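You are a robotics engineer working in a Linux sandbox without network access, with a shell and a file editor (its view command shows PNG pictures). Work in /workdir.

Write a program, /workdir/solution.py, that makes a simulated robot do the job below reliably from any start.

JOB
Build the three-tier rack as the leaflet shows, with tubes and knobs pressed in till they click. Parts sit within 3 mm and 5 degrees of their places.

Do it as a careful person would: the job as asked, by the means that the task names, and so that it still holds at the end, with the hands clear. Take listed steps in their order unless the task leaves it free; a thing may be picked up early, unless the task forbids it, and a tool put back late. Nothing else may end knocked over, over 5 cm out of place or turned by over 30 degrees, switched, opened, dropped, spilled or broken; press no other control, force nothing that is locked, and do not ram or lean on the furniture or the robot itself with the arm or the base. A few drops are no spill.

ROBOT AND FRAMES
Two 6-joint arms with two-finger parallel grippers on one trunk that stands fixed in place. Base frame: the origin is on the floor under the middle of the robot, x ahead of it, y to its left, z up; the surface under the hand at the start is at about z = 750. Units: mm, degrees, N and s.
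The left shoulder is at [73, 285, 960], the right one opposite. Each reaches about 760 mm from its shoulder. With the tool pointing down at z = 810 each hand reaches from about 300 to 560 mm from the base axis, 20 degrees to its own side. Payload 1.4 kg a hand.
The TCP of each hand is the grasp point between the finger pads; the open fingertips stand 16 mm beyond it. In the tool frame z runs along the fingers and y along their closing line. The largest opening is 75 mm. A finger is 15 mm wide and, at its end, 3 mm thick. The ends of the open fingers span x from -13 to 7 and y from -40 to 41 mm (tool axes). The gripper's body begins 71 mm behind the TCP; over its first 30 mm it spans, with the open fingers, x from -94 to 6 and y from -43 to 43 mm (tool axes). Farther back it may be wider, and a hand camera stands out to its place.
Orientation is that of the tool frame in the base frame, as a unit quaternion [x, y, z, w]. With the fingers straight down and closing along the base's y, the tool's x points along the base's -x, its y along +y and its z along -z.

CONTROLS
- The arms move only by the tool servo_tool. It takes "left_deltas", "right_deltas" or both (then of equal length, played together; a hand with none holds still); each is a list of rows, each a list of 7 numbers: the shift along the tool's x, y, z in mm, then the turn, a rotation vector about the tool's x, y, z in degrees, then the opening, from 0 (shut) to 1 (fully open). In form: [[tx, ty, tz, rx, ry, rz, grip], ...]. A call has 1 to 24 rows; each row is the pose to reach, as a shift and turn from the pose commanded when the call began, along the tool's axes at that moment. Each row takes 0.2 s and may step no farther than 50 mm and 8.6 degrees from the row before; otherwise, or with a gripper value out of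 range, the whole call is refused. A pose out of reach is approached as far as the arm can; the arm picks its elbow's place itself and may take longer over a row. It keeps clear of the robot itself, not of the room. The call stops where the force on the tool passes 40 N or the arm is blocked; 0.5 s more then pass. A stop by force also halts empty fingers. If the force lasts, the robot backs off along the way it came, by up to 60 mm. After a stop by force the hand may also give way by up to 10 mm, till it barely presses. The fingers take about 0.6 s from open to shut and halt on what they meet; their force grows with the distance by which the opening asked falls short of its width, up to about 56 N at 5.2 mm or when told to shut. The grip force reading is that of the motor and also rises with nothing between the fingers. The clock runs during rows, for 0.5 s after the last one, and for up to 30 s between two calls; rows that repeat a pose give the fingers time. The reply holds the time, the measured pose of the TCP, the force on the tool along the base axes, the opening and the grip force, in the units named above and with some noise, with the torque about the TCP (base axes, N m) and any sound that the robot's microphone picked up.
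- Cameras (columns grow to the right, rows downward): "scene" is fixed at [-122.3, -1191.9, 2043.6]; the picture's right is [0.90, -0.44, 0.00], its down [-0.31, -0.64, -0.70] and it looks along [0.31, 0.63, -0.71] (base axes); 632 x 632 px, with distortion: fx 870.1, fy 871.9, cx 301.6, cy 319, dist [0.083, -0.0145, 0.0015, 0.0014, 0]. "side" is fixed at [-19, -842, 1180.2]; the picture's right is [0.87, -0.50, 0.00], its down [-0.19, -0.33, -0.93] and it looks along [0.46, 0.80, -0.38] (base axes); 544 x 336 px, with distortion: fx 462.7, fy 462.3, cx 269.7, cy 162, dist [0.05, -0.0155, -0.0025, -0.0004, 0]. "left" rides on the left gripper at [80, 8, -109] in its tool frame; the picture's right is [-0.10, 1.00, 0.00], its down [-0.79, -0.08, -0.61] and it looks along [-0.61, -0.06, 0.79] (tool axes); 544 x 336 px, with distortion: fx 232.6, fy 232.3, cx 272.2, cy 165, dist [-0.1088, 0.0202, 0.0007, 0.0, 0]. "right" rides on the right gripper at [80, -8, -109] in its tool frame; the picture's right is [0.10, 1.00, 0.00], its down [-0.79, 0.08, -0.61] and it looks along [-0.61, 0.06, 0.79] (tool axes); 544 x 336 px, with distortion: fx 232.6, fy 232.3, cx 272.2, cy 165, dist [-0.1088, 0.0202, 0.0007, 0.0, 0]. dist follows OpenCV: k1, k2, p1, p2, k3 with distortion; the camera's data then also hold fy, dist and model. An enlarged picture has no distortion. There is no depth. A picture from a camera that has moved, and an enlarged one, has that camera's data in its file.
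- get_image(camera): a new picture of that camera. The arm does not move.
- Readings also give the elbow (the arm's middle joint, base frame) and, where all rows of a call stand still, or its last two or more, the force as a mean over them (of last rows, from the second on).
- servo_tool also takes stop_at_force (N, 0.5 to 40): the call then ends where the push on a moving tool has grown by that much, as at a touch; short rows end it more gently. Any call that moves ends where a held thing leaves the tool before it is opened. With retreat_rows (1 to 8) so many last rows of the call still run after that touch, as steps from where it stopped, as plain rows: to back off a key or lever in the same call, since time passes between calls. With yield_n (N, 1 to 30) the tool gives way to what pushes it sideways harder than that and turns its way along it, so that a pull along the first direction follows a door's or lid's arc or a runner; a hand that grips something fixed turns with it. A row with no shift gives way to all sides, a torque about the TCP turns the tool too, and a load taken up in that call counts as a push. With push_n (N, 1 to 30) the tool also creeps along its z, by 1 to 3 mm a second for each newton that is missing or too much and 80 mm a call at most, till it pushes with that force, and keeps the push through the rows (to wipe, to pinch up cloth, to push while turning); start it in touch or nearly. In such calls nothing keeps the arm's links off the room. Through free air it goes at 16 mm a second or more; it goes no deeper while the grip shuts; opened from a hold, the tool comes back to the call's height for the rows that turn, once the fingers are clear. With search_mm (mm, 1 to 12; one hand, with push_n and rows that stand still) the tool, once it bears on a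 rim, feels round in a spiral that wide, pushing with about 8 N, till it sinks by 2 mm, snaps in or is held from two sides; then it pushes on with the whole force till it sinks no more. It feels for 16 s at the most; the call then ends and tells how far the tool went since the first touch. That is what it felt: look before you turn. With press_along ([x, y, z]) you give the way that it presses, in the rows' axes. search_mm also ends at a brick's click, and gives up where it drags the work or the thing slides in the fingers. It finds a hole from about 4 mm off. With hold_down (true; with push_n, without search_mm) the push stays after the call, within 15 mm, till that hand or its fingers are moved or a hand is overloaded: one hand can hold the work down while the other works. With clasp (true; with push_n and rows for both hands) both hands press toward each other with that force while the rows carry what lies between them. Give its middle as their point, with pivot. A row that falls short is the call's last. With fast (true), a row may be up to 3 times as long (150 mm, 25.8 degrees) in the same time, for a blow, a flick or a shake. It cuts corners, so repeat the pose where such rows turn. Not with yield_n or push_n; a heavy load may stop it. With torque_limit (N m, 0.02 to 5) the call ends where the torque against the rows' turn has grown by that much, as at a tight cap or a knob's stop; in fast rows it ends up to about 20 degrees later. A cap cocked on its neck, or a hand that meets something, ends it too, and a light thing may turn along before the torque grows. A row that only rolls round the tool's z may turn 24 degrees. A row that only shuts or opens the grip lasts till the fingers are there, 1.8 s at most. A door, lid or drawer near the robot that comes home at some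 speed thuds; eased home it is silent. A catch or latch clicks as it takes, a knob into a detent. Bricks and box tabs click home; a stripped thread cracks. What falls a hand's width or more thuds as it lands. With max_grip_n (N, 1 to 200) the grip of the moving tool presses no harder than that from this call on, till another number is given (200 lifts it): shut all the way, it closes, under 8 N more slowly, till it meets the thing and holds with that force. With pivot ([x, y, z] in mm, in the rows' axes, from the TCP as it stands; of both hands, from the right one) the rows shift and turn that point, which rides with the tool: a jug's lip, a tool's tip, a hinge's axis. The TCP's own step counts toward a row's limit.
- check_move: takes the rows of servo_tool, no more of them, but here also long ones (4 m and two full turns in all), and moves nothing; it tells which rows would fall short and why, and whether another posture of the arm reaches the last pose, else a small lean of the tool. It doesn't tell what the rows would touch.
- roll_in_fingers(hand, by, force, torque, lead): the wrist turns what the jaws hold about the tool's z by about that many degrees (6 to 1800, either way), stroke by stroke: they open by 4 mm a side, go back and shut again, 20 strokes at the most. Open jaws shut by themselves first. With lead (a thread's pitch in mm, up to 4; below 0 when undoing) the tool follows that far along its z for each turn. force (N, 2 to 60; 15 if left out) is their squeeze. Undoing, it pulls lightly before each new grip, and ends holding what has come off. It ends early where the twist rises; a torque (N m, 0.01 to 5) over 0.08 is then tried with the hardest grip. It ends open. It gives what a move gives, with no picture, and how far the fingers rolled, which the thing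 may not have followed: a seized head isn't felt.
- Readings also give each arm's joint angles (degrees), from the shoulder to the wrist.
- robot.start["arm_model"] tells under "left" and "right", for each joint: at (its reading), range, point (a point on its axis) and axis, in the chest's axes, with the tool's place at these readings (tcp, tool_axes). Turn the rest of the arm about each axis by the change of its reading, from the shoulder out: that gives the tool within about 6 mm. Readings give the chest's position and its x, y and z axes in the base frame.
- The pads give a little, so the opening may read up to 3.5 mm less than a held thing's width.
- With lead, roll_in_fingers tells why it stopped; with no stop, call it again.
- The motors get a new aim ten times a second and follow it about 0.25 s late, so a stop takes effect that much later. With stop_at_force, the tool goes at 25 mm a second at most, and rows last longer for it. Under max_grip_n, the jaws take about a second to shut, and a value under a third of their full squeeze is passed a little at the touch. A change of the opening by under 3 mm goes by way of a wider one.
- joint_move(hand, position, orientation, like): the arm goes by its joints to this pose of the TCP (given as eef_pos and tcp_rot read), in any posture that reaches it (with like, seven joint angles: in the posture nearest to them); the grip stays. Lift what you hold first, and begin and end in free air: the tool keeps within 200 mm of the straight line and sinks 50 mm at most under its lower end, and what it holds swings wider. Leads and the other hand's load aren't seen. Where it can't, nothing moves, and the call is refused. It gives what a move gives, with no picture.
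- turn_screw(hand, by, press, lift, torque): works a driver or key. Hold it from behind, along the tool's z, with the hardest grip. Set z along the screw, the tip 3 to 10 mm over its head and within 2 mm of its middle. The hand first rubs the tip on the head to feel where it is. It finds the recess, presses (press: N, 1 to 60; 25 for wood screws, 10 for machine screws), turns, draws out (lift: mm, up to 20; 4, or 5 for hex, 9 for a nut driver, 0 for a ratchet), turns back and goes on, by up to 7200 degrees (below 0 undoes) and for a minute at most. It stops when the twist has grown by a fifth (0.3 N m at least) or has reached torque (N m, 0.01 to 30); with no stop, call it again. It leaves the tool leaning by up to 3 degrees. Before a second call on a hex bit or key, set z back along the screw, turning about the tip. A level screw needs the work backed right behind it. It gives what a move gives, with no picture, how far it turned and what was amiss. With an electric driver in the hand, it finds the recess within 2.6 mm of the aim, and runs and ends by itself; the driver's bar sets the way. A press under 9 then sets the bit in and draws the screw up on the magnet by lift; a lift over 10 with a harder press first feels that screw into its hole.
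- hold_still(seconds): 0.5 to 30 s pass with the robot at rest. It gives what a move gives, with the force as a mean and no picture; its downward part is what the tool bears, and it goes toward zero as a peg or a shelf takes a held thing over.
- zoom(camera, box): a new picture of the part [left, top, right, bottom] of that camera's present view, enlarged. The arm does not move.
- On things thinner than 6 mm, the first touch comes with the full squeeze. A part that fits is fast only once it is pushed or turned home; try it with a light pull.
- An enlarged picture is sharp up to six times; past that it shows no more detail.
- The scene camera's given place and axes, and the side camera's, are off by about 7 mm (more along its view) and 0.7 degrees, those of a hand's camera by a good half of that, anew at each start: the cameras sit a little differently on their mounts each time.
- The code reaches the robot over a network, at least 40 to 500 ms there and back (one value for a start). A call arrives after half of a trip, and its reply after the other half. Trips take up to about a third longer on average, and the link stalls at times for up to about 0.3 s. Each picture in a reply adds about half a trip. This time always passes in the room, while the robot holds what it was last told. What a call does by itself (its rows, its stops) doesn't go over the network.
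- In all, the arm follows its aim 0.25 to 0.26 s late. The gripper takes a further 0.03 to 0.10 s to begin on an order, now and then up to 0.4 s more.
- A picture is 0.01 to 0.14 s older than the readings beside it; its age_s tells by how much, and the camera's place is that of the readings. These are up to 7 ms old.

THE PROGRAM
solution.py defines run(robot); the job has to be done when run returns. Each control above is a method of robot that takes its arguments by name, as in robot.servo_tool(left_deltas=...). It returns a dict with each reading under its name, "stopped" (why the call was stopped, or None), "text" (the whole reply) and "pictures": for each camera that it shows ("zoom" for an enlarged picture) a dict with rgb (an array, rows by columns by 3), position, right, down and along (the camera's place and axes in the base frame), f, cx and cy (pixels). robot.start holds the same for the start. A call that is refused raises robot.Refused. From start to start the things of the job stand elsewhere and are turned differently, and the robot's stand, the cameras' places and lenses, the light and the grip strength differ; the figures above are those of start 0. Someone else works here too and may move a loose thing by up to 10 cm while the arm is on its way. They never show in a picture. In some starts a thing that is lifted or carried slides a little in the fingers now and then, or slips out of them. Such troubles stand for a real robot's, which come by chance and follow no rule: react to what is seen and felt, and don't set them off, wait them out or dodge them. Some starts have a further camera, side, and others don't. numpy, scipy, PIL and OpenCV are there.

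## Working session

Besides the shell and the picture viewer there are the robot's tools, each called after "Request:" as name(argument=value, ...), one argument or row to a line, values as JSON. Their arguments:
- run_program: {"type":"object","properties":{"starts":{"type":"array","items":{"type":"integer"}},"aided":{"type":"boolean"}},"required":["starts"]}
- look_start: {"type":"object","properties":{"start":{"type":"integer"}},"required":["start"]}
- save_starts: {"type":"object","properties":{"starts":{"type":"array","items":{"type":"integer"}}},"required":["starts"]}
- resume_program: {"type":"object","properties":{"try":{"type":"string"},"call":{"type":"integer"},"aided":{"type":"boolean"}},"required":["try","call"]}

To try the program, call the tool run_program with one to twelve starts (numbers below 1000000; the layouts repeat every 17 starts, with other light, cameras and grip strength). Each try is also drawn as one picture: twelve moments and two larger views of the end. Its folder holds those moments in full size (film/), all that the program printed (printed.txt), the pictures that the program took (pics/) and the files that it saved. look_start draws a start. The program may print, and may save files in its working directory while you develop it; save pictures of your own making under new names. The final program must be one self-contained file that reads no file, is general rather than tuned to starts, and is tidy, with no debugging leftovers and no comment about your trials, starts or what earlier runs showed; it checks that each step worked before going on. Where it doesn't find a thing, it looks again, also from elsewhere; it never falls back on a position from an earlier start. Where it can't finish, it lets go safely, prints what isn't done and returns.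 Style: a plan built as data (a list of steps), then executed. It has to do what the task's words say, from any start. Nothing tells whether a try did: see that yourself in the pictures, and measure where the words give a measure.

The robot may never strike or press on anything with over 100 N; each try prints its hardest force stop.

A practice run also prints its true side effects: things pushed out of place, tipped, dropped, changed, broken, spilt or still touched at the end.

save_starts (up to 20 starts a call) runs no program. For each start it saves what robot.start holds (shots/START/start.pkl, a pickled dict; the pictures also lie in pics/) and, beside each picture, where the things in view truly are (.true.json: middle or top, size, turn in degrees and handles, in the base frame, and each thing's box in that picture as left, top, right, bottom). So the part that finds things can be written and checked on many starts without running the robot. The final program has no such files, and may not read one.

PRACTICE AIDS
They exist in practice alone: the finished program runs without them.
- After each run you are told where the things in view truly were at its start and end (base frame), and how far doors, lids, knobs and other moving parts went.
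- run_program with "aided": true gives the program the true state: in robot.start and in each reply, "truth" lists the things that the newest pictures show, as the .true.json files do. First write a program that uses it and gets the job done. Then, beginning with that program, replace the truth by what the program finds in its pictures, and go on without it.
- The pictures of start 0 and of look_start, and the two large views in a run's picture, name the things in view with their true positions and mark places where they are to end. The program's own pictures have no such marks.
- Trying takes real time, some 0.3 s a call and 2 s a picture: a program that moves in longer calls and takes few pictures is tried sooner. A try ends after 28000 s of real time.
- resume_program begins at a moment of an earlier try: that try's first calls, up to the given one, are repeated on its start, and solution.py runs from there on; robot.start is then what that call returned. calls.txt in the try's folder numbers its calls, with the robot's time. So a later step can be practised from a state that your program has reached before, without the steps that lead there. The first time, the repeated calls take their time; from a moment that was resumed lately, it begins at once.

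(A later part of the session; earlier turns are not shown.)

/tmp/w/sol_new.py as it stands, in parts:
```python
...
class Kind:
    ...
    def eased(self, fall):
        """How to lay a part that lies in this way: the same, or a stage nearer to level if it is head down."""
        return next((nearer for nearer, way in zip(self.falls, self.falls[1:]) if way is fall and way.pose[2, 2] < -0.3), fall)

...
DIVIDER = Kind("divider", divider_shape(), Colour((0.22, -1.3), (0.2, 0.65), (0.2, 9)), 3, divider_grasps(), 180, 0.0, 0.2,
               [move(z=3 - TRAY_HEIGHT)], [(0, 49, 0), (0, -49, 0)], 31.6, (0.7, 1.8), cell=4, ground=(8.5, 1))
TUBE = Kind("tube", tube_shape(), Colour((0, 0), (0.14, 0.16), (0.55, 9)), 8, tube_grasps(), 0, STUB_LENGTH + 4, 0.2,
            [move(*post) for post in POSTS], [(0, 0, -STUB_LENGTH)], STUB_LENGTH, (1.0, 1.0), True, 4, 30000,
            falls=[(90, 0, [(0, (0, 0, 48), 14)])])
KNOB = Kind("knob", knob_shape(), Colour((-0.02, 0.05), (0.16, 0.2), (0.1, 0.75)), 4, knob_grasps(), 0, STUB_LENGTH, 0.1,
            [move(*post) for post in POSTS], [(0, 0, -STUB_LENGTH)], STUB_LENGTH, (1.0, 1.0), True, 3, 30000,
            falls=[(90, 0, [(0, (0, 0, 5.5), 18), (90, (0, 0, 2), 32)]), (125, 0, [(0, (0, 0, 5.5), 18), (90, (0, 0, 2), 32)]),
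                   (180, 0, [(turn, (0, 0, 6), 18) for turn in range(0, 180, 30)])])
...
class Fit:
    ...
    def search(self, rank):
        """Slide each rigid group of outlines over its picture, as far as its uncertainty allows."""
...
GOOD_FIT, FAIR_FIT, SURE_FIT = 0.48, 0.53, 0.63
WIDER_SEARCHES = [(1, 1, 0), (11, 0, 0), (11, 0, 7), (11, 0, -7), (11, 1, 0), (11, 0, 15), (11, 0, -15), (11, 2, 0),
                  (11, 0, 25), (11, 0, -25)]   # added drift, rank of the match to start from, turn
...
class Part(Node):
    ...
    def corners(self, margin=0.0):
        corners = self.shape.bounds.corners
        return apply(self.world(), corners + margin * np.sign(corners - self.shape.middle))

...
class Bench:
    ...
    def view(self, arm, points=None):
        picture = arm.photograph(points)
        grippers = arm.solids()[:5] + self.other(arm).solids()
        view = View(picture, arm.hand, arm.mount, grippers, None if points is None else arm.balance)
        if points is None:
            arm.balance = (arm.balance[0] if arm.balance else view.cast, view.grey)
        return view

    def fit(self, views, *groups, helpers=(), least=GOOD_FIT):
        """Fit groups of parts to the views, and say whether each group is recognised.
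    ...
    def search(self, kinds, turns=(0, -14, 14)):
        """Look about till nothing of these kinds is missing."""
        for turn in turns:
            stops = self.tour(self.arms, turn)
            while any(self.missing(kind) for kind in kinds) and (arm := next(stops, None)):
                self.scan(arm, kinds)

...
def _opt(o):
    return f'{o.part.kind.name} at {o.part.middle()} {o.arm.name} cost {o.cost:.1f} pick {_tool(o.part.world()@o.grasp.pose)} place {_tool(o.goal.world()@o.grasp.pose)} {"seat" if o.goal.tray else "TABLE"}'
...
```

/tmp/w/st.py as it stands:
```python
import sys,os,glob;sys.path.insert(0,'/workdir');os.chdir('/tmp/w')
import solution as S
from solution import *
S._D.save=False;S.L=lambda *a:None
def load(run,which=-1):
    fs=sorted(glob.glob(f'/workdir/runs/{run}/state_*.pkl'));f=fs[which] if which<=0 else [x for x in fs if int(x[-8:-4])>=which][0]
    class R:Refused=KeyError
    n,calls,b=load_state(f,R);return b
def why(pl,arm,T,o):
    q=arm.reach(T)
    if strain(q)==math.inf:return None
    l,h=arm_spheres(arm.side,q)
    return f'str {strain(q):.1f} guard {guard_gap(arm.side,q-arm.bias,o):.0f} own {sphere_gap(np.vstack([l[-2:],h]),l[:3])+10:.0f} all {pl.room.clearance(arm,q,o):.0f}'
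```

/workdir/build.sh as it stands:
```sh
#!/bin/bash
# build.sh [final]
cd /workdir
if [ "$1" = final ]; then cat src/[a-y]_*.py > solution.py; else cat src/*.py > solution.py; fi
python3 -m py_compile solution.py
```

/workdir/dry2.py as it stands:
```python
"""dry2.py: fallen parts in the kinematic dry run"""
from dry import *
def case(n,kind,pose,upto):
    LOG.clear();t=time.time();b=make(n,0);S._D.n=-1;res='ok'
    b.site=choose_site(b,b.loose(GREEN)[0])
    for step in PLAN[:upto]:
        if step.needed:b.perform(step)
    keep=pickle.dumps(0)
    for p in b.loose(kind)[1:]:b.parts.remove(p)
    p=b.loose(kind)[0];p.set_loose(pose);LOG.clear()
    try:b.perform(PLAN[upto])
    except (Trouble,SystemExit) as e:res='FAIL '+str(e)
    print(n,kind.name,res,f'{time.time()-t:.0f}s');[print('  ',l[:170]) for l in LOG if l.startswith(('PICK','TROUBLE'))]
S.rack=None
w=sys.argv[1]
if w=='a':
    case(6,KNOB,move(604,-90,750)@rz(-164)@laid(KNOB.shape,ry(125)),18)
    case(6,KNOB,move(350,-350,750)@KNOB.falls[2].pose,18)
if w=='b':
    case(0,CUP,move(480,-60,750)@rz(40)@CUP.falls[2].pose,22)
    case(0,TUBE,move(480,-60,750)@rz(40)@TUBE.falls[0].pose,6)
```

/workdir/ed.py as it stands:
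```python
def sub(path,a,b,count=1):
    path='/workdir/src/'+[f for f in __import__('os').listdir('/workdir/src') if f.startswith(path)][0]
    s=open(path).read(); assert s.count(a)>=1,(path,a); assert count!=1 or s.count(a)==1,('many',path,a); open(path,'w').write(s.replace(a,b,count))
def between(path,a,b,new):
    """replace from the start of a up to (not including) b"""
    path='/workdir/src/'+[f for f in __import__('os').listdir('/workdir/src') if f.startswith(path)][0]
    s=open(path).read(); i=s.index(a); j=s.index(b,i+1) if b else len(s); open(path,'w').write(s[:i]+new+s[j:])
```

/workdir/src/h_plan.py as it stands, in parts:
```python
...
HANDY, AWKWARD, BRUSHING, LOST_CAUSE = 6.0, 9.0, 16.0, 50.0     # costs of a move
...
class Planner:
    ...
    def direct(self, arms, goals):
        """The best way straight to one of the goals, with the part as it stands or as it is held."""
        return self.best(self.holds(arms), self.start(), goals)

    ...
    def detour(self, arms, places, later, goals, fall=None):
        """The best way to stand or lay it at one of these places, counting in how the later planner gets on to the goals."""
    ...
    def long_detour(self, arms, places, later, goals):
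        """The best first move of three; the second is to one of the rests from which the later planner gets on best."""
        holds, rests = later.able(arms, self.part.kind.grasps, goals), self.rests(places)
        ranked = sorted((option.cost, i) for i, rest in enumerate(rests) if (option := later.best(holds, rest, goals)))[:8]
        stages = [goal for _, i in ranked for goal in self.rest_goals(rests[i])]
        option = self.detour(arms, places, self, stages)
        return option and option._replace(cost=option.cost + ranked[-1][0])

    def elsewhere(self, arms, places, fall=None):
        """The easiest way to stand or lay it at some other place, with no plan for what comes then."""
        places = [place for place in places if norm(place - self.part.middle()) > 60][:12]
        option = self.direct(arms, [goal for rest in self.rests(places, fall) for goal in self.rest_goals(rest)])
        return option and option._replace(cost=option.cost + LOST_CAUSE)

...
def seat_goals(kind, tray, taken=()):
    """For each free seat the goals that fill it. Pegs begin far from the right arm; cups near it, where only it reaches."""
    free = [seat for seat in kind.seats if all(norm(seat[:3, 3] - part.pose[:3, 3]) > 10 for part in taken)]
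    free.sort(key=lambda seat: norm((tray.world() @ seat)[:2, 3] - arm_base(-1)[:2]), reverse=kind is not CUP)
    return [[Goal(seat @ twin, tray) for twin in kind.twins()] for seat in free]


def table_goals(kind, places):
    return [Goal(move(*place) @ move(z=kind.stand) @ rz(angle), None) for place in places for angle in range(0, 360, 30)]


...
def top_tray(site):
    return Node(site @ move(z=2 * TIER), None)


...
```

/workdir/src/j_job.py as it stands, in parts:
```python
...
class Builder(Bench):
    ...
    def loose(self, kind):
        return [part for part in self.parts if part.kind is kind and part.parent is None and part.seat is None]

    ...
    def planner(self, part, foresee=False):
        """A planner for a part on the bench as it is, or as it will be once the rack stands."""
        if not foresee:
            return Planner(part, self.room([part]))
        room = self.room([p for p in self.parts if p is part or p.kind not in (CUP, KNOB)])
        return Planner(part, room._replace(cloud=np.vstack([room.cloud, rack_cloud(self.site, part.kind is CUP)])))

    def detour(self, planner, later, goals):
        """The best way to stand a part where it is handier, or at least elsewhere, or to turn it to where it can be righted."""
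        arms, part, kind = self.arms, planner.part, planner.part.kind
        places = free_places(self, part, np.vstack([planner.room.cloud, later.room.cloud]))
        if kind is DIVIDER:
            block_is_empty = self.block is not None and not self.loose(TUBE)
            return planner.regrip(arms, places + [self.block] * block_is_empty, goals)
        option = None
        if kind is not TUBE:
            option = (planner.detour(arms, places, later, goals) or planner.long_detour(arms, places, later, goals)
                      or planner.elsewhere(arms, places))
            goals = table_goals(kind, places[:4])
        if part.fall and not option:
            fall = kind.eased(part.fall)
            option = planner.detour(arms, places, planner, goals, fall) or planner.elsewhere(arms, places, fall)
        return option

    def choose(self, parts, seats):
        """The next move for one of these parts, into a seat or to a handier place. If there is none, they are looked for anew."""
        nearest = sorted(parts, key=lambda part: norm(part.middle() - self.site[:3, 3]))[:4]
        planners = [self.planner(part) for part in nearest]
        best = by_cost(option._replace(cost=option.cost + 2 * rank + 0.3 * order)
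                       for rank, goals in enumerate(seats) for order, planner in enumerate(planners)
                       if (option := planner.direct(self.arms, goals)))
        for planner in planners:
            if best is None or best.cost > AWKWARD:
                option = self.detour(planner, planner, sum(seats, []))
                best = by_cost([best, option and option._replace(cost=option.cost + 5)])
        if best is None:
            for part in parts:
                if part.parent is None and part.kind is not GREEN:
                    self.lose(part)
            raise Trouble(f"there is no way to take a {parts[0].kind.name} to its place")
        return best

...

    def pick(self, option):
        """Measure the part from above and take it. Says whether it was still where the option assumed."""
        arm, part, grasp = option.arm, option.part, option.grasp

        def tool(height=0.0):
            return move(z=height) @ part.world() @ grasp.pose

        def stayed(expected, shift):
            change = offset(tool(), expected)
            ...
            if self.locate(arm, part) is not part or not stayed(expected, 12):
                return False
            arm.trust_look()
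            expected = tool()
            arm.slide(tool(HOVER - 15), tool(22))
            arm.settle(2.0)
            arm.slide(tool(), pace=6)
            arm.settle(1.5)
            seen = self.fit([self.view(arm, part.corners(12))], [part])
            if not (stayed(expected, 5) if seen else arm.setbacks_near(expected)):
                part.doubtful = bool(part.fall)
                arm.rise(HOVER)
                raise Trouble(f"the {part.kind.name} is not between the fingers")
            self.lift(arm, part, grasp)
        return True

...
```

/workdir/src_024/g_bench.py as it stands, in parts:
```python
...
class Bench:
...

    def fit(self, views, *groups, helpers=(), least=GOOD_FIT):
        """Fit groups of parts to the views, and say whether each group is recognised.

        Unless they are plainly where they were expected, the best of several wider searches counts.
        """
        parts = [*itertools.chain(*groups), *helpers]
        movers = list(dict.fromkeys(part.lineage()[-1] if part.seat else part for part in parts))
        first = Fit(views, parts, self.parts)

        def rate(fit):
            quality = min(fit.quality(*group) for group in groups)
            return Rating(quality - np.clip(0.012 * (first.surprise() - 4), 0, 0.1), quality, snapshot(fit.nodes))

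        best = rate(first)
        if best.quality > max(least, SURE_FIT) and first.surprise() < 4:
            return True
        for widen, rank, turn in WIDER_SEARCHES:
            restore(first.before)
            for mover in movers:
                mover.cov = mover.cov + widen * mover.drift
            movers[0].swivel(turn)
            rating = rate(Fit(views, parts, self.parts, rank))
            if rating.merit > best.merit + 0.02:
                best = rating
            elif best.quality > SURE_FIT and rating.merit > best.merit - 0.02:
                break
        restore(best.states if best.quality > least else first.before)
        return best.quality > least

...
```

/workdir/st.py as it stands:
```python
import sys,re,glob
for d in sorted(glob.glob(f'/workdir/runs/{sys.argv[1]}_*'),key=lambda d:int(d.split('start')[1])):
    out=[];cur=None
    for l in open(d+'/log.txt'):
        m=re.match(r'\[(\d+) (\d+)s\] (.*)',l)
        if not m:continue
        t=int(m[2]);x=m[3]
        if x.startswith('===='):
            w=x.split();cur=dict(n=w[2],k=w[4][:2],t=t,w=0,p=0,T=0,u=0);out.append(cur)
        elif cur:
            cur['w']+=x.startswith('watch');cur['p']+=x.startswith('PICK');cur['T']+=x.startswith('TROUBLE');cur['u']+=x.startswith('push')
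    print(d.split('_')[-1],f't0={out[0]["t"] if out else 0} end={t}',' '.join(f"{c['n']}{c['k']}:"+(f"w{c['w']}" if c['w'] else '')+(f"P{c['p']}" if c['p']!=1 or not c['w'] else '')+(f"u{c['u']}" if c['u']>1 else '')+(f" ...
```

Request:
run_program(
  starts=[77,80,73,75,83,69],
)

```text
start 77: the program ran to its end; ended at 1264 s after 932 calls; force stops 0; side effects: none; picture: runs/025_start77/film.png
truly, at the start (base frame, mm): green bottom tray middle [533.0, 10.0, 773.0], turned 125.0 degrees; pink middle tray middle [540.0, 265.0, 777.0], turned -90.0 degrees; cream top tray middle [338.0, 331.0, 777.0], turned 24.0 degrees; hanging cup middle [374.0, 2.0, 774.0], turned -24.0 degrees; hanging cup middle [277.0, -13.0, 774.0], turned -174.0 degrees; tray divider middle [345.0, -230.0, 781.0], turned -90.0 degrees; tray divider middle [345.0, -300.0, 781.0], turned -90.0 degrees; tray divider middle [345.0, -370.0, 781.0], turned -90.0 degrees; rack tube middle [560.0, -216.0, 808.0], turned 90.0 degrees; rack tube middle [560.0, -272.0, 808.0], turned 90.0 degrees; rack tube middle [560.0, -328.0, 808.0], turned 90.0 degrees; rack tube middle [560.0, -384.0, 808.0], turned 90.0 degrees; rack tube middle [505.0, -216.0, 808.0], turned 90.0 degrees; rack tube middle [505.0, -272.0, 808.0], turned 90.0 degrees; rack tube middle [505.0, -328.0, 808.0], turned 90.0 degrees; rack tube middle [505.0, -384.0, 808.0], turned 90.0 degrees
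truly, at the end (base frame, mm): green bottom tray middle [341.0, 1.0, 773.0], turned 135.0 degrees; pink middle tray middle [340.0, 1.0, 890.0], turned -45.0 degrees; cream top tray middle [339.0, 1.0, 1003.0], turned -45.0 degrees; hanging cup middle [273.0, 64.0, 1000.0], turned -45.0 degrees; hanging cup middle [405.0, -64.0, 1000.0], turned 135.0 degrees; tray divider middle [341.0, 1.0, 785.0], turned -45.0 degrees; tray divider middle [340.0, 2.0, 898.0], turned -45.0 degrees; tray divider middle [339.0, 1.0, 1011.0], turned -45.0 degrees; rack tube middle [429.0, -32.0, 833.0], turned 125.0 degrees; rack tube middle [374.0, -87.0, 833.0], turned 125.0 degrees; rack tube middle [428.0, -32.0, 946.0], turned 125.0 degrees; rack tube middle [373.0, -87.0, 946.0], turned 125.0 degrees; rack tube middle [307.0, 88.0, 833.0], turned 124.0 degrees; rack tube middle [252.0, 33.0, 833.0], turned 145.0 degrees; rack tube middle [307.0, 89.0, 946.0], turned 145.0 degrees; rack tube middle [252.0, 33.0, 946.0], turned 145.0 degrees
The rack is built.
step 24 calls 932 sim 1264s cpu 195s mem 245

start 80: the program ran to its end; ended at 1326 s after 999 calls; force stops 0; side effects: none; picture: runs/025_start80/film.png
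truly, at the start (base frame, mm): green bottom tray middle [305.0, 123.0, 773.0], turned -49.0 degrees; pink middle tray middle [493.0, 409.0, 777.0], turned -92.0 degrees; cream top tray middle [353.0, 415.0, 777.0], turned -92.0 degrees; hanging cup middle [205.0, 453.0, 780.0], turned -141.0 degrees; hanging cup middle [470.0, 224.0, 774.0], turned -57.0 degrees; tray divider middle [295.0, -80.0, 781.0], turned -90.0 degrees; tray divider middle [295.0, -150.0, 781.0], turned -90.0 degrees; tray divider middle [295.0, -220.0, 781.0], turned -90.0 degrees; rack tube middle [510.0, -66.0, 808.0], turned 90.0 degrees; rack tube middle [510.0, -122.0, 808.0], turned 90.0 degrees; rack tube middle [510.0, -178.0, 808.0], turned 90.0 degrees; rack tube middle [510.0, -234.0, 808.0], turned 90.0 degrees; rack tube middle [455.0, -66.0, 808.0], turned 90.0 degrees; rack tube middle [455.0, -122.0, 808.0], turned 90.0 degrees; rack tube middle [455.0, -178.0, 808.0], turned 90.0 degrees; rack tube middle [455.0, -234.0, 808.0], turned 90.0 degrees
truly, at the end (base frame, mm): green bottom tray middle [337.0, 103.0, 773.0], turned -46.0 degrees; pink middle tray middle [336.0, 103.0, 890.0], turned 134.0 degrees; cream top tray middle [336.0, 103.0, 1003.0], turned 134.0 degrees; hanging cup middle [272.0, 169.0, 1000.0], turned -46.0 degrees; hanging cup middle [401.0, 38.0, 1000.0], turned 134.0 degrees; tray divider middle [337.0, 104.0, 785.0], turned -46.0 degrees; tray divider middle [336.0, 103.0, 898.0], turned -46.0 degrees; tray divider middle [336.0, 103.0, 1011.0], turned -46.0 degrees; rack tube middle [424.0, 69.0, 833.0], turned 105.0 degrees; rack tube middle [368.0, 15.0, 833.0], turned 123.0 degrees; rack tube middle [424.0, 68.0, 946.0], turned 124.0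 degrees; rack tube middle [367.0, 14.0, 946.0], turned 124.0 degrees; rack tube middle [306.0, 192.0, 833.0], turned 124.0 degrees; rack tube middle [250.0, 138.0, 833.0], turned 144.0 degrees; rack tube middle [306.0, 192.0, 946.0], turned 123.0 degrees; rack tube middle [249.0, 138.0, 946.0], turned 144.0 degrees
The rack is built.
step 24 calls 999 sim 1326s cpu 255s mem 288

start 73: the program ran to its end; ended at 1281 s after 889 calls; force stops 0; side effects: none; picture: runs/025_start73/film.png
truly, at the start (base frame, mm): green bottom tray middle [371.0, 50.0, 773.0], turned 139.0 degrees; pink middle tray middle [541.0, 328.0, 777.0], turned -101.0 degrees; cream top tray middle [404.0, 356.0, 777.0], turned -101.0 degrees; hanging cup middle [288.0, 453.0, 782.0], turned 102.0 degrees; hanging cup middle [253.0, 295.0, 782.0], turned -26.0 degrees; tray divider middle [345.0, -180.0, 781.0], turned -90.0 degrees; tray divider middle [345.0, -250.0, 781.0], turned -90.0 degrees; tray divider middle [345.0, -320.0, 781.0], turned -90.0 degrees; rack tube middle [560.0, -166.0, 808.0], turned 90.0 degrees; rack tube middle [560.0, -222.0, 808.0], turned 90.0 degrees; rack tube middle [560.0, -278.0, 808.0], turned 90.0 degrees; rack tube middle [560.0, -334.0, 808.0], turned 90.0 degrees; rack tube middle [505.0, -166.0, 808.0], turned 90.0 degrees; rack tube middle [505.0, -222.0, 808.0], turned 90.0 degrees; rack tube middle [505.0, -278.0, 808.0], turned 90.0 degrees; rack tube middle [505.0, -334.0, 808.0], turned 90.0 degrees
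truly, at the end (base frame, mm): green bottom tray middle [338.0, 15.0, 773.0], turned 149.0 degrees; pink middle tray middle [338.0, 16.0, 890.0], turned 149.0 degrees; cream top tray middle [337.0, 16.0, 1003.0], turned 149.0 degrees; hanging cup middle [258.0, 63.0, 1000.0], turned -31.0 degrees; hanging cup middle [416.0, -31.0, 1000.0], turned 149.0 degrees; tray divider middle [338.0, 16.0, 785.0], turned -31.0 degrees; tray divider middle [337.0, 16.0, 898.0], turned -31.0 degrees; tray divider middle [336.0, 15.0, 1011.0], turned -31.0 degrees; rack tube middle [285.0, 93.0, 833.0], turned 138.0 degrees; rack tube middle [245.0, 26.0, 833.0], turned 159.0 degrees; rack tube middle [284.0, 93.0, 946.0], turned 159.0 degrees; rack tube middle [244.0, 26.0, 946.0], turned 159.0 degrees; rack tube middle [431.0, 5.0, 833.0], turned 119.0 degrees; rack tube middle [392.0, -62.0, 833.0], turned 100.0 degrees; rack tube middle [431.0, 5.0, 946.0], turned 119.0 degrees; rack tube middle [391.0, -62.0, 946.0], turned 120.0 degrees
Starting over: the divider is not between the fingers
The rack is built.
step 24 calls 889 sim 1281s cpu 149s mem 244

start 75: the program ran to its end; ended at 1379 s after 937 calls; force stops 0; side effects: none; picture: runs/025_start75/film.png
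truly, at the start (base frame, mm): green bottom tray middle [523.0, -22.0, 773.0], turned -114.0 degrees; pink middle tray middle [534.0, 240.0, 777.0], turned -91.0 degrees; cream top tray middle [332.0, 232.0, 777.0], turned 137.0 degrees; hanging cup middle [276.0, 7.0, 774.0], turned 129.0 degrees; hanging cup middle [328.0, -127.0, 774.0], turned -57.0 degrees; tray divider middle [345.0, -280.0, 781.0], turned -90.0 degrees; tray divider middle [345.0, -350.0, 781.0], turned -90.0 degrees; tray divider middle [345.0, -420.0, 781.0], turned -90.0 degrees; rack tube middle [560.0, -266.0, 808.0], turned 90.0 degrees; rack tube middle [560.0, -322.0, 808.0], turned 90.0 degrees; rack tube middle [560.0, -378.0, 808.0], turned 90.0 degrees; rack tube middle [560.0, -434.0, 808.0], turned 90.0 degrees; rack tube middle [505.0, -266.0, 808.0], turned 90.0 degrees; rack tube middle [505.0, -322.0, 808.0], turned 90.0 degrees; rack tube middle [505.0, -378.0, 808.0], turned 90.0 degrees; rack tube middle [505.0, -434.0, 808.0], turned 90.0 degrees
truly, at the end (base frame, mm): green bottom tray middle [339.0, 7.0, 773.0], turned -29.0 degrees; pink middle tray middle [338.0, 6.0, 890.0], turned -29.0 degrees; cream top tray middle [338.0, 6.0, 1003.0], turned 151.0 degrees; hanging cup middle [419.0, -38.0, 1000.0], turned 151.0 degrees; hanging cup middle [258.0, 51.0, 1000.0], turned -29.0 degrees; tray divider middle [338.0, 6.0, 1011.0], turned -29.0 degrees; tray divider middle [339.0, 7.0, 785.0], turned -29.0 degrees; tray divider middle [339.0, 7.0, 898.0], turned -29.0 degrees; rack tube middle [284.0, 83.0, 833.0], turned 140.0 degrees; rack tube middle [245.0, 15.0, 833.0], turned 140.0 degrees; rack tube middle [283.0, 82.0, 946.0], turned 140.0 degrees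; rack tube middle [245.0, 14.0, 946.0], turned 161.0 degrees; rack tube middle [433.0, -1.0, 833.0], turned 121.0 degrees; rack tube middle [394.0, -69.0, 833.0], turned 120.0 degrees; rack tube middle [432.0, -2.0, 946.0], turned 142.0 degrees; rack tube middle [394.0, -70.0, 946.0], turned 141.0 degrees
Starting over: something holds the right hand back
The rack is built.
step 24 calls 937 sim 1378s cpu 180s mem 275

start 83: the program ran to its end; ended at 1293 s after 894 calls; force stops 0; side effects: none; picture: runs/025_start83/film.png
truly, at the start (base frame, mm): green bottom tray middle [473.0, 55.0, 773.0], turned -180.0 degrees; pink middle tray middle [580.0, 373.0, 777.0], turned -173.0 degrees; cream top tray middle [403.0, 344.0, 777.0], turned -95.0 degrees; hanging cup middle [285.0, 149.0, 774.0], turned 124.0 degrees; hanging cup middle [270.0, 257.0, 782.0], turned 63.0 degrees; tray divider middle [345.0, -180.0, 781.0], turned -90.0 degrees; tray divider middle [345.0, -250.0, 781.0], turned -90.0 degrees; tray divider middle [345.0, -320.0, 781.0], turned -90.0 degrees; rack tube middle [560.0, -166.0, 808.0], turned 90.0 degrees; rack tube middle [560.0, -222.0, 808.0], turned 90.0 degrees; rack tube middle [560.0, -278.0, 808.0], turned 90.0 degrees; rack tube middle [560.0, -334.0, 808.0], turned 90.0 degrees; rack tube middle [505.0, -166.0, 808.0], turned 90.0 degrees; rack tube middle [505.0, -222.0, 808.0], turned 90.0 degrees; rack tube middle [505.0, -278.0, 808.0], turned 90.0 degrees; rack tube middle [505.0, -334.0, 808.0], turned 90.0 degrees
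truly, at the end (base frame, mm): green bottom tray middle [340.0, 12.0, 773.0], turned 135.0 degrees; pink middle tray middle [340.0, 12.0, 890.0], turned 135.0 degrees; cream top tray middle [339.0, 12.0, 1003.0], turned 135.0 degrees; hanging cup middle [404.0, -53.0, 1000.0], turned 135.0 degrees; hanging cup middle [274.0, 77.0, 1000.0], turned -45.0 degrees; tray divider middle [340.0, 13.0, 898.0], turned -45.0 degrees; tray divider middle [340.0, 13.0, 785.0], turned -45.0 degrees; tray divider middle [339.0, 13.0, 1011.0], turned -45.0 degrees; rack tube middle [428.0, -21.0, 833.0], turned 104.0 degrees; rack tube middle [373.0, -76.0, 833.0], turned 124.0 degrees; rack tube middle [428.0, -20.0, 946.0], turned 125.0 degrees; rack tube middle [373.0, -76.0, 946.0], turned 125.0 degrees; rack tube middle [307.0, 100.0, 833.0], turned 124.0 degrees; rack tube middle [252.0, 45.0, 833.0], turned 124.0 degrees; rack tube middle [307.0, 100.0, 946.0], turned 144.0 degrees; rack tube middle [252.0, 45.0, 946.0], turned 145.0 degrees
The rack is built.
step 24 calls 894 sim 1293s cpu 119s mem 306

start 69: the program ran to its end; ended at 1059 s after 825 calls; force stops 0; side effects: none; picture: runs/025_start69/film.png
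truly, at the start (base frame, mm): green bottom tray middle [441.0, 100.0, 773.0], turned 14.0 degrees; pink middle tray middle [581.0, 456.0, 775.0], turned 174.0 degrees; cream top tray middle [326.0, 357.0, 777.0], turned -49.0 degrees; hanging cup middle [319.0, 601.0, 774.0], turned -78.0 degrees; hanging cup middle [232.0, 54.0, 774.0], turned 67.0 degrees; tray divider middle [295.0, -80.0, 781.0], turned -90.0 degrees; tray divider middle [295.0, -150.0, 781.0], turned -90.0 degrees; tray divider middle [295.0, -220.0, 781.0], turned -90.0 degrees; rack tube middle [510.0, -66.0, 808.0], turned 90.0 degrees; rack tube middle [510.0, -122.0, 808.0], turned 90.0 degrees; rack tube middle [510.0, -178.0, 808.0], turned 90.0 degrees; rack tube middle [510.0, -234.0, 808.0], turned 90.0 degrees; rack tube middle [455.0, -66.0, 808.0], turned 90.0 degrees; rack tube middle [455.0, -122.0, 808.0], turned 90.0 degrees; rack tube middle [455.0, -178.0, 808.0], turned 90.0 degrees; rack tube middle [455.0, -234.0, 808.0], turned 90.0 degrees
truly, at the end (base frame, mm): green bottom tray middle [321.0, 80.0, 773.0], turned -30.0 degrees; pink middle tray middle [320.0, 80.0, 890.0], turned 150.0 degrees; cream top tray middle [320.0, 80.0, 1003.0], turned -30.0 degrees; hanging cup middle [399.0, 33.0, 1000.0], turned 150.0 degrees; hanging cup middle [240.0, 126.0, 1000.0], turned -30.0 degrees; tray divider middle [319.0, 80.0, 1011.0], turned -30.0 degrees; tray divider middle [320.0, 81.0, 785.0], turned -30.0 degrees; tray divider middle [320.0, 81.0, 898.0], turned -30.0 degrees; rack tube middle [266.0, 157.0, 833.0], turned 159.0 degrees; rack tube middle [227.0, 90.0, 833.0], turned 119.0 degrees; rack tube middle [266.0, 157.0, 946.0], turned 159.0 degrees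; rack tube middle [227.0, 89.0, 946.0], turned -180.0 degrees; rack tube middle [414.0, 71.0, 833.0], turned 120.0 degrees; rack tube middle [375.0, 4.0, 833.0], turned 120.0 degrees; rack tube middle [414.0, 71.0, 946.0], turned 119.0 degrees; rack tube middle [374.0, 3.0, 946.0], turned 120.0 degrees
The rack is built.
step 24 calls 825 sim 1059s cpu 96s mem 243
```

View /workdir/runs/025_start77/film.png

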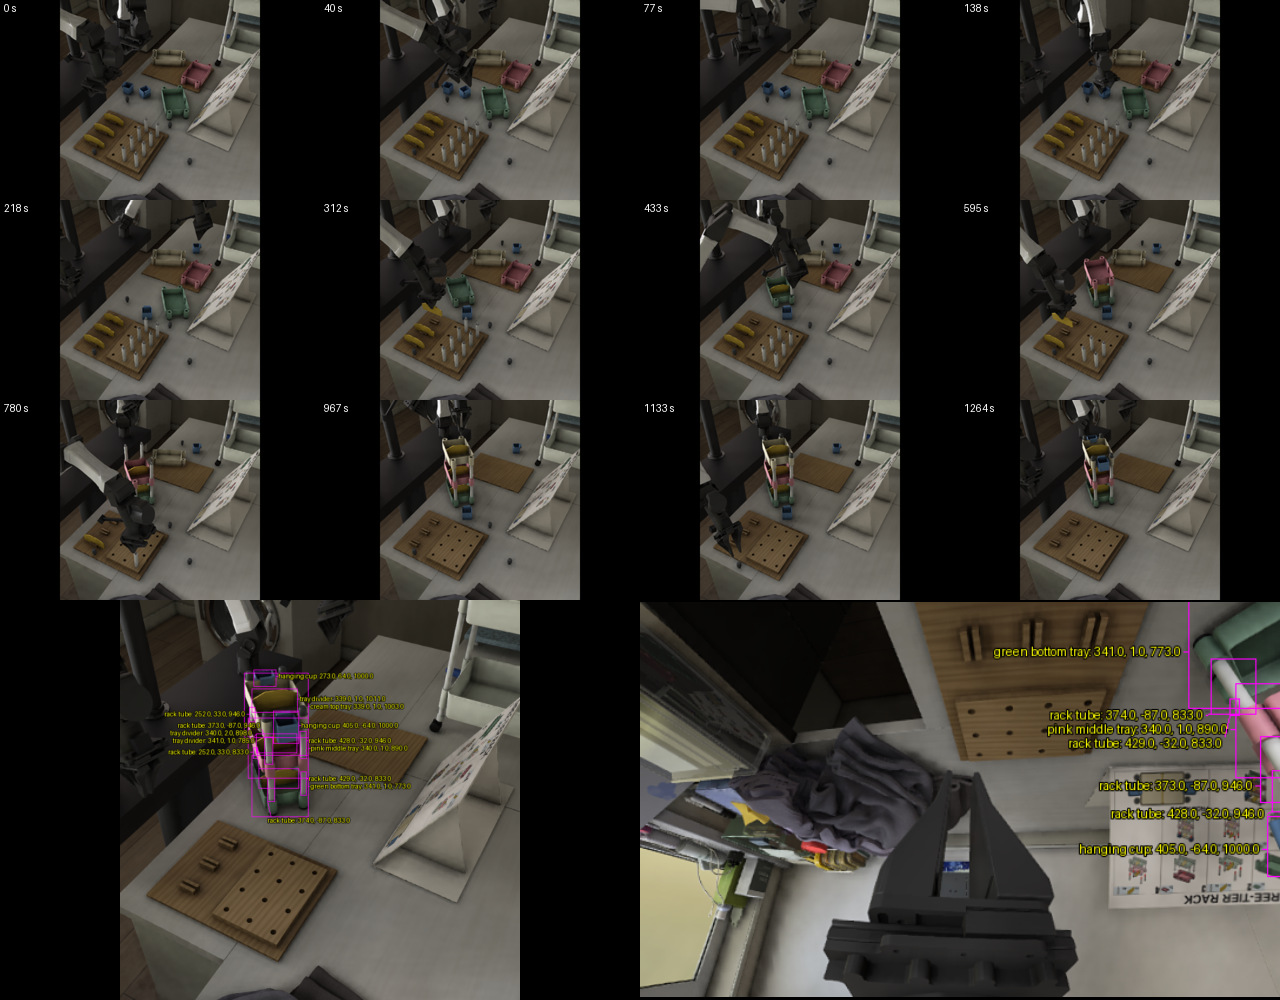

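```bash
cd /workdir; cp -r src src_025; for r in runs/025_*; do echo $r snaps $(grep -c "HEARD.*snap" $r/log.txt); grep -E "TROUBLE|LEANT|STOP [^N]|HEARD [^Ns]|EXAMINED" $r/log.txt | cut -c1-170; done; grep -h HEARD runs/025_*/log.txt | sed 's/.*HEARD//' | sort | uniq -c
```

```text
runs/025_start69 snaps 12
runs/025_start73 snaps 12
[398 603s] TROUBLE Trouble('the divider is not between the fingers') fill_seat|carry_out|pick
runs/025_start75 snaps 12
[139 193s] EXAMINED knob [ 522.3 -148.5  756.7] axis -90 tilt 89 True
[155 248s] EXAMINED knob [ 397.8 -108.8  757.2] axis 112 tilt 89 True
[244 412s] TROUBLE Trouble('something holds the right hand back') lay_ready|carry_out|set_down|settle
runs/025_start77 snaps 12
runs/025_start80 snaps 12
runs/025_start83 snaps 12
     72  snap
```

```bash
cd /workdir; grep -n -E "^\[(2[0-9][0-9]) " runs/025_start75/log.txt | grep -v "  fit" | cut -c1-220 | sed -n 1,40p; cat /tmp/w/calls.py
```

```text
266:[200 343s] ======== STEP 3 lay_ready cup 2
267:[200 343s] PICK cup at [ 324.7 -128.1  768.8] right cost 2.2 pick [ 309.2 -110.8  788.2] hd 33 lean 20 place [ 292.1 -165.8  793.5] hd 30 lean 21 TABLE
268:[201 351s] travel right [ 310.  -111.1  852.2] hd 33 lean 20 miss [-0.8  0.3  1. ]
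269:[202 352s] grip right 22 21.9 miss [-0.6  0.8  1.4  0.3 -0.1  0.3]
272:[208 360s] grip right 0 2.1 miss [-0.3  0.1  0.3  0.   0.1  0. ]
274:[211 363s] picked True open 2.1 inhand [ 0.3 -0.4  0.1 -0.1  0.3 -0. ]
275:[212 366s] travel right [ 292.8 -165.7  858.1] hd 30 lean 21 miss [-0.9 -0.5  0.5]
277:[217 373s] grip right 12 12.2 miss [-0.2 -0.1 -0.3 -0.   0.1  0. ]
279:[219 375s] ======== STEP 4 lay_ready knob 2
280:[219 375s] PICK knob at [ 522.3 -148.5  756.7] right cost 30.3 pick [ 522.3 -158.8  766.1] hd 90 lean 38 place [ 540.3 -157.   776.9] hd 120 lean 51 TABLE
281:[220 382s] travel right [ 520.5 -159.3  829.5] hd 90 lean 38 miss [ 1.8  0.5  1.6]
282:[221 383s] grip right 38 38.1 miss [ 1.7  0.4  1.5  0.3 -0.4  0.1]
285:[229 392s] grip right 0 16.4 miss [-0.6  0.5  0.4  0.   0.   0.1]
287:[232 396s] picked True open 16.4 inhand [ 3.3 -0.1 -1.8 -0.  -0.4 -0. ]
288:[233 401s] travel right [ 541.7 -158.6  839.7] hd 120 lean 51 miss [ 0.2 -1.3  0.4]
290:[244 412s] TROUBLE Trouble('something holds the right hand back') lay_ready|carry_out|set_down|settle
291:[247 430s] travel right [ 583.1   26.7  829.8] hd 30 lean 39 miss [ 0.1 -0.5 -0.1]
293:[252 437s] grip right 38 37.9 miss [-0.2 -0.4 -1.1 -0.1  0.  -0.1]
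295:[254 440s] PICK knob at [ 596.1   37.5  761.9] right cost 4.4 pick [ 586.    31.6  770.6] hd 30 lean 45 place [ 501.5   51.6  778.3] hd -80 lean 44 TABLE
296:[255 446s] travel right [ 587.8   33.9  840.6] hd 30 lean 46 miss [-1.7 -2.3 -5. ]
297:[256 447s] grip right 38 37.9 miss [-1.6 -2.2 -4.7 -0.5  0.6 -0.1]
300:[262 454s] grip right 0 16.5 miss [-0.4 -0.3 -0.1  0.   0.  -0. ]
302:[265 458s] picked True open 16.5 inhand [ 2.1  0.1  0.7 -0.1 -0.3  0. ]
303:[267 465s] travel right [ 501.7   53.   843.6] hd -79 lean 44 miss [-0.6  0.7  0.4]
305:[272 472s] grip right 38 37.5 miss [-1.5 -1.1 -2.6 -0.1  0.2 -0. ]
307:[274 475s] ======== STEP 5 fill_seat divider 0
308:[274 475s] PICK divider at [ 342.  -352.8  780.8] right cost 0.2 pick [ 339.3 -352.6  796.3] hd 0 lean 20 place [ 337.2    5.9  801.3] hd 60 lean 21 seat
309:[275 482s] travel right [ 339.1 -350.8  860.6] hd 0 lean 20 miss [ 0.2 -1.8  0.7]
310:[276 483s] grip right 22 21.6 miss [ 0.3 -1.7  0.8  0.2 -0.1  0.2]
323:[282 491s] grip right 0 2.9 miss [ 0.2 -0.8  0.2 -0.3  0.1 -0. ]
335:[285 494s] picked True open 2.9 inhand [  0.7  -5.4 -12.2   5.1   0.5  -0.3]
336:[286 499s] travel right [ 338.    10.7  845.2] hd 60 lean 16 miss [ 1.2  0.   0.6]
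337:[287 504s] travel left [ 277.3  182.6  923.2] hd 14 lean 22 miss [-0.3 -0.6 -0.5]
340:[289 504s] watch 2 [[ 2.1 -4.2 46.8] [ 1.7 -4.  39.6]] rot [ 4.2  0.6 -0.2] miss [ 1.9 -0.2 -0. ] inhand [ 0.   2.3  1.2  1.1 -0.3  0.1] aim [ 0.  0.]
342:[293 507s] watch 2 [[  1.    1.   34.6] [  0.7   1.   34.4]] rot [ 0.1 -0.2 -0.2] miss [ 1.3  0.3  1.4] inhand [-0.   2.5  1.5  1.2 -0.3  0.1] aim [ 0.  0.]
344:[297 511s] watch 2 [[ 1.4 -0.7 37. ] [ 1.5 -0.7 37.3]] rot [-0.2 -0.2  0.1] miss [ 0.5 -1.1 -1.6] inhand [-0.   2.5  1.4  1.2 -0.3  0.1] aim [ 0.  0.]
import pickle,sys,numpy as np
np.set_printoptions(precision=1,suppress=True,linewidth=170)
run,a,b,hand=sys.argv[1],int(sys.argv[2]),int(sys.argv[3]),sys.argv[4]
f=open(f'/workdir/runs/{run}/rec.pkl','rb');i=0
while i<=b:
    name,kw,d=pickle.load(f)
    if i>=a and hand+'_eef_pos' in d:print(i,name,len(kw.get(hand+'_deltas',[])),d[hand+'_eef_pos'],'F',d.get(hand+'_force'),'q',d[hand+'_joint angles'],d[hand+'_opening'],d.get('heard',''),d.get('stopped') or '')
    i+=1
```

```bash
cd /workdir; python3 /tmp/w/calls.py 025_start75 232 246 right | cut -c1-200; grep -n -E "^\[(28[0-5]) " runs/025_start75/log.txt | cut -c1-150
```

```text
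233 servo_tool 21 [541.6, -160.8, 837.0] F [0.8, 0.3, 0.4] q [34.2, 64.9, 0.0, 59.3, 60.7, 139.9, -82.3] 16.4  
235 servo_tool 7 [542.5, -159.1, 787.5] F [-5.5, -4.7, 3.1] q [34.2, 71.1, 0.0, 58.6, 55.2, 139.7, -82.7] 16.4  
236 servo_tool 1 [543.0, -161.3, 787.4] F [-2.2, -1.5, 4.8] q [34.0, 71.3, 0.0, 58.4, 55.5, 139.8, -82.7] 16.4  
237 servo_tool 1 [543.0, -160.7, 787.4] F [-2.7, -2.0, 4.4] q [34.1, 71.3, 0.0, 58.5, 55.4, 139.8, -82.7] 16.4  
238 servo_tool 1 [543.6, -161.1, 787.8] F [2.3, 3.6, 5.0] q [34.0, 71.2, 0.0, 58.5, 55.2, 139.9, -82.9] 16.4  
239 servo_tool 1 [542.9, -159.8, 787.4] F [1.2, 1.0, 4.6] q [34.2, 71.2, 0.0, 58.5, 55.2, 139.8, -82.8] 16.4  
240 servo_tool 1 [543.3, -161.3, 787.7] F [-0.4, 1.8, 7.0] q [34.0, 71.3, 0.0, 58.6, 55.2, 140.0, -82.7] 16.4  
241 servo_tool 1 [543.2, -160.3, 787.6] F [-1.5, -0.8, 6.7] q [34.1, 71.3, 0.0, 58.5, 55.2, 140.0, -82.9] 16.4  
242 servo_tool 1 [543.2, -161.2, 787.5] F [0.3, 1.1, 6.4] q [34.0, 71.3, 0.0, 58.5, 55.3, 140.0, -82.7] 16.4  
243 servo_tool 1 [543.1, -160.4, 787.4] F [0.5, 0.3, 6.9] q [34.1, 71.3, 0.0, 58.5, 55.2, 140.0, -82.9] 16.4  
244 servo_tool 1 [543.6, -160.8, 787.5] F [0.5, 1.5, 7.6] q [34.1, 71.3, 0.0, 58.5, 55.2, 140.1, -82.9] 16.4  
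245 servo_tool 3 [543.5, -160.2, 788.9] F [0.3, -1.0, 0.6] q [34.1, 71.2, 0.0, 58.5, 55.4, 140.1, -83.0] 16.4  
246 servo_tool 7 [543.2, -162.5, 841.7] F [0.6, 0.3, -2.8] q [33.9, 64.8, 0.0, 58.5, 62.0, 140.1, -82.8] 16.4  
312:[280 487s]   fit309 r0 0.04s s1.1 divider 0.55[0.56/149] [ 342.6 -352.7  757.8] col 0.65
313:[280 487s]   fit310 r1 0.05s s0.8 divider 0.56[0.58/149] [ 340.5 -352.5  758.5] col 0.67
314:[280 487s]   fit311 r0 0.05s s0.7 divider 0.56[0.58/149] [ 342.6 -352.1  757.1] col 0.65
315:[280 487s]   fit312 r0 0.06s s1.7 divider 0.55[0.56/149] [ 342.6 -352.1  757.1] col 0.65
316:[280 487s]   fit313 r0 0.06s s1.9 divider 0.56[0.58/149] [ 342.7 -352.2  757.1] col 0.65
317:[280 487s]   fit314 r1 0.05s s0.7 divider 0.55[0.56/149] [ 342.6 -352.1  757.1] col 0.65
318:[280 487s]   fit315 r0 0.06s s3.5 divider 0.56[0.57/149] [ 341.5 -352.   759.2] col 0.65
319:[280 487s]   fit316 r0 0.06s s3.7 divider 0.55[0.56/149] [ 340.2 -352.4  758.3] col 0.67
320:[280 487s]   fit317 r2 0.05s s0.7 divider 0.55[0.57/149] [ 342.6 -352.1  757.1] col 0.65
321:[280 487s]   fit318 r0 0.07s s3.5 divider 0.34[0.36/77] [ 362.5 -341.3  760.9] col 0.50
322:[280 487s]   fit319 r0 0.07s s3.1 divider 0.25[0.26/96] [ 339.8 -363.5  759.6] col 0.07
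323:[282 491s] grip right 0 2.9 miss [ 0.2 -0.8  0.2 -0.3  0.1 -0. ]
324:[285 494s]   fit320 r0 0.03s s2.6 divider 0.62[0.65/80] [ 335.6 -353.3  826.9] col 0.60
325:[285 494s]   fit321 r1 0.04s s2.5 divider 0.63[0.66/81] [ 335.3 -353.4  827.4] col 0.60
326:[285 494s]   fit322 r0 0.04s s2.2 divider 0.60[0.63/80] [ 332.8 -353.4  831.4] col 0.58
327:[285 494s]   fit323 r0 0.03s s1.8 divider 0.59[0.62/81] [ 332.2 -353.4  829.8] col 0.58
328:[285 494s]   fit324 r0 0.03s s2.6 divider 0.64[0.67/77] [ 335.7 -353.4  833.5] col 0.58
329:[285 494s]   fit325 r1 0.03s s2.2 divider 0.60[0.63/80] [ 332.6 -353.4  831. ] col 0.58
330:[285 494s]   fit326 r0 0.03s s1.4 divider 0.72[0.76/85] [ 327.1 -353.3  827.7] col 0.60
331:[285 494s]   fit327 r0 0.02s s3.3 divider 0.76[0.80/77] [ 335.7 -353.4  834.6] col 0.56
332:[285 494s]   fit328 r2 0.03s s2.2 divider 0.66[0.69/79] [ 333.  -353.4  831.2] col 0.58
333:[285 494s]   fit329 r0 0.03s s1.1 divider 0.68[0.71/91] [ 320.8 -353.3  826.3] col 0.63
334:[285 494s]   fit330 r0 0.04s s3.9 divider 0.75[0.79/75] [ 337.4 -353.4  838.5] col 0.55
335:[285 494s] picked True open 2.9 inhand [  0.7  -5.4 -12.2   5.1   0.5  -0.3]
```

```bash
cd /workdir; python3 - <<'EOF'
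from ed import *
between('j_','''        option = None
        if kind is not TUBE:''','''    def choose(self''','''        if part.fall:
            upright, fall = goals if kind is TUBE else table_goals(kind, places), kind.eased(part.fall)
            righting = planner.direct(arms, upright)
            if righting is None or righting.cost > BRUSHING:
                turn = planner.detour(arms, places, planner, upright[:72], fall) or planner.elsewhere(arms, places, fall)
                if turn and (righting is None or turn.cost < BRUSHING):
                    return turn
        if kind is TUBE:
            return None
        return (planner.detour(arms, places, later, goals) or planner.long_detour(arms, places, later, goals)
                or planner.elsewhere(arms, places))

''')
sub('g_','def fit(self, views, *groups, helpers=(), least=GOOD_FIT):','def fit(self, views, *groups, helpers=(), least=GOOD_FIT, wide=True):')
sub('g_','for widen, rank, turn in WIDER_SEARCHES:','for widen, rank, turn in WIDER_SEARCHES if wide else ():')
sub('j_','self.fit([self.view(arm, part.corners(12))], [part])','self.glance(arm, part)',3)
sub('j_','''    def pick(self, option):''','''    def glance(self, arm, part):
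        """Measure a part between the fingers. A divider shows only its edge there, which is too little for a wide search."""
        return self.fit([self.view(arm, part.corners(12))], [part], wide=part.kind is not DIVIDER)

    def pick(self, option):''')
EOF
./build.sh; (python3 dry2.py a > /tmp/w/a.txt 2>&1 &  python3 dry2.py b > /tmp/w/b.txt 2>&1; wait); cut -c1-200 /tmp/w/a.txt /tmp/w/b.txt; cat lint.py; cat > /tmp/w/l4.py <<'EOF'
from st import *
b=load('025_start75',219)
for p in b.loose(KNOB):
  if p.fall:
    goals=seat_goals(KNOB,top_tray(b.site))[0]
    o=b.detour(b.planner(p),b.planner(p,True),goals);print(S._opt(o))
EOF
cd /tmp/w; python3 l4.py
```

```text
6 knob ok 36s
   PICK knob at [604.  -90.  763.9] right cost 18.0 pick [596.3 -92.2 767.8] hd 16 lean 45 place [555.5 -12.5 766.3] hd -63 lean 22 TABLE
   PICK knob at [560. -15. 755.] left cost 9.8 pick [554.   -4.7 763.9] hd -60 lean 45 place [ 354.5  262.7  778.4] hd 60 lean 45 TABLE
   PICK knob at [ 350.   255.   762.5] left cost 4.4 pick [ 346.1  253.6  780.4] hd 20 lean 31 place [  420.     23.1  1038.4] hd -30 lean 31 seat
6 knob ok 42s
   PICK knob at [ 350.  -350.   765.5] right cost 61.2 pick [ 345.9 -350.   768.8] hd 0 lean 31 place [560.  -15.4 769.1] hd -90 lean 24 TABLE
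   PICK knob at [560.  -15.  759.9] left cost 11.6 pick [560.   -6.9 763.8] hd -90 lean 45 place [ 481.2   92.2  766.8] hd -30 lean 10 TABLE
   PICK knob at [ 485.   90.  755.] left cost 9.1 pick [ 474.8   95.9  763.8] hd -30 lean 45 place [ 354.4  262.6  778.3] hd 60 lean 45 TABLE
   PICK knob at [ 350.   255.   762.5] left cost 4.4 pick [ 346.1  253.6  780.4] hd 20 lean 31 place [  420.     23.1  1038.4] hd -30 lean 31 seat
Starting over: there is no way to take a cup to its place
0 cup FAIL SEARCH TROUBLE Trouble('there is no way to take a cup to its place') fill_seat|choose b step 18 29s
   TROUBLE Trouble('there is no way to take a cup to its place') fill_seat|choose
0 tube ok 7s
   PICK tube at [480. -60. 757.] right cost 9.5 pick [484.9 -55.9 768.9] hd 40 lean 21 place [ 455.  -128.6  768.9] hd 90 lean 21 TABLE
   PICK tube at [ 455. -135.  753.] left cost 6.6 pick [ 455.  -115.1  764.4] hd -90 lean 38 place [437.5  -8.2 848.9] hd 70 lean 52 seat
import ast,builtins,sys
src=open('/workdir/solution.py').read();t=ast.parse(src)
names={n.id for n in ast.walk(t) if isinstance(n,ast.Name) and isinstance(n.ctx,ast.Store)}|{n.name for n in ast.walk(t) if isinstance(n,(ast.FunctionDef,ast.ClassDef))}|{a.arg for n in ast.walk(t) if isinstance(n,ast.arguments) for a in n.args+n.kwonlyargs+[x for x in (n.vararg,n.kwarg) if x]}|{(a.asname or a.name) for n in ast.walk(t) if isinstance(n,(ast.Import,ast.ImportFrom)) for a in n.names}|{n.name for n in ast.walk(t) if isinstance(n,ast.ExceptHandler)}
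used={n.id for n in ast.walk(t) if isinstance(n,ast.Name) and isinstance(n.ctx,ast.Load)}
print('undefined',used-names-set(dir(builtins)))
attrs={n.attr for n in ast.walk(t) if isinstance(n,ast.Attribute) and isinstance(n.ctx,ast.Load)}
stored={n.attr for n in ast.walk(t) if isinstance(n,ast.Attribute) and isinstance(n.ctx,ast.Store)}
print('unused',{n for n in names|stored if n and n not in used|attrs and not n.startswith('_')})
own={n.attr for n in ast.walk(t) if isinstance(n,ast.Attribute) and isinstance(n.value,ast.Name) and n.value.id in('self','arm','bench','part','kind','watcher','view','fit')}
print('no such attr',own-stored-names)
knob at [ 522.3 -148.5  756.7] right cost 7.7 pick [ 516.4 -148.   766.5] hd 0 lean 31 place [ 529.3 -117.9  770.2] hd -60 lean 11 TABLE
```

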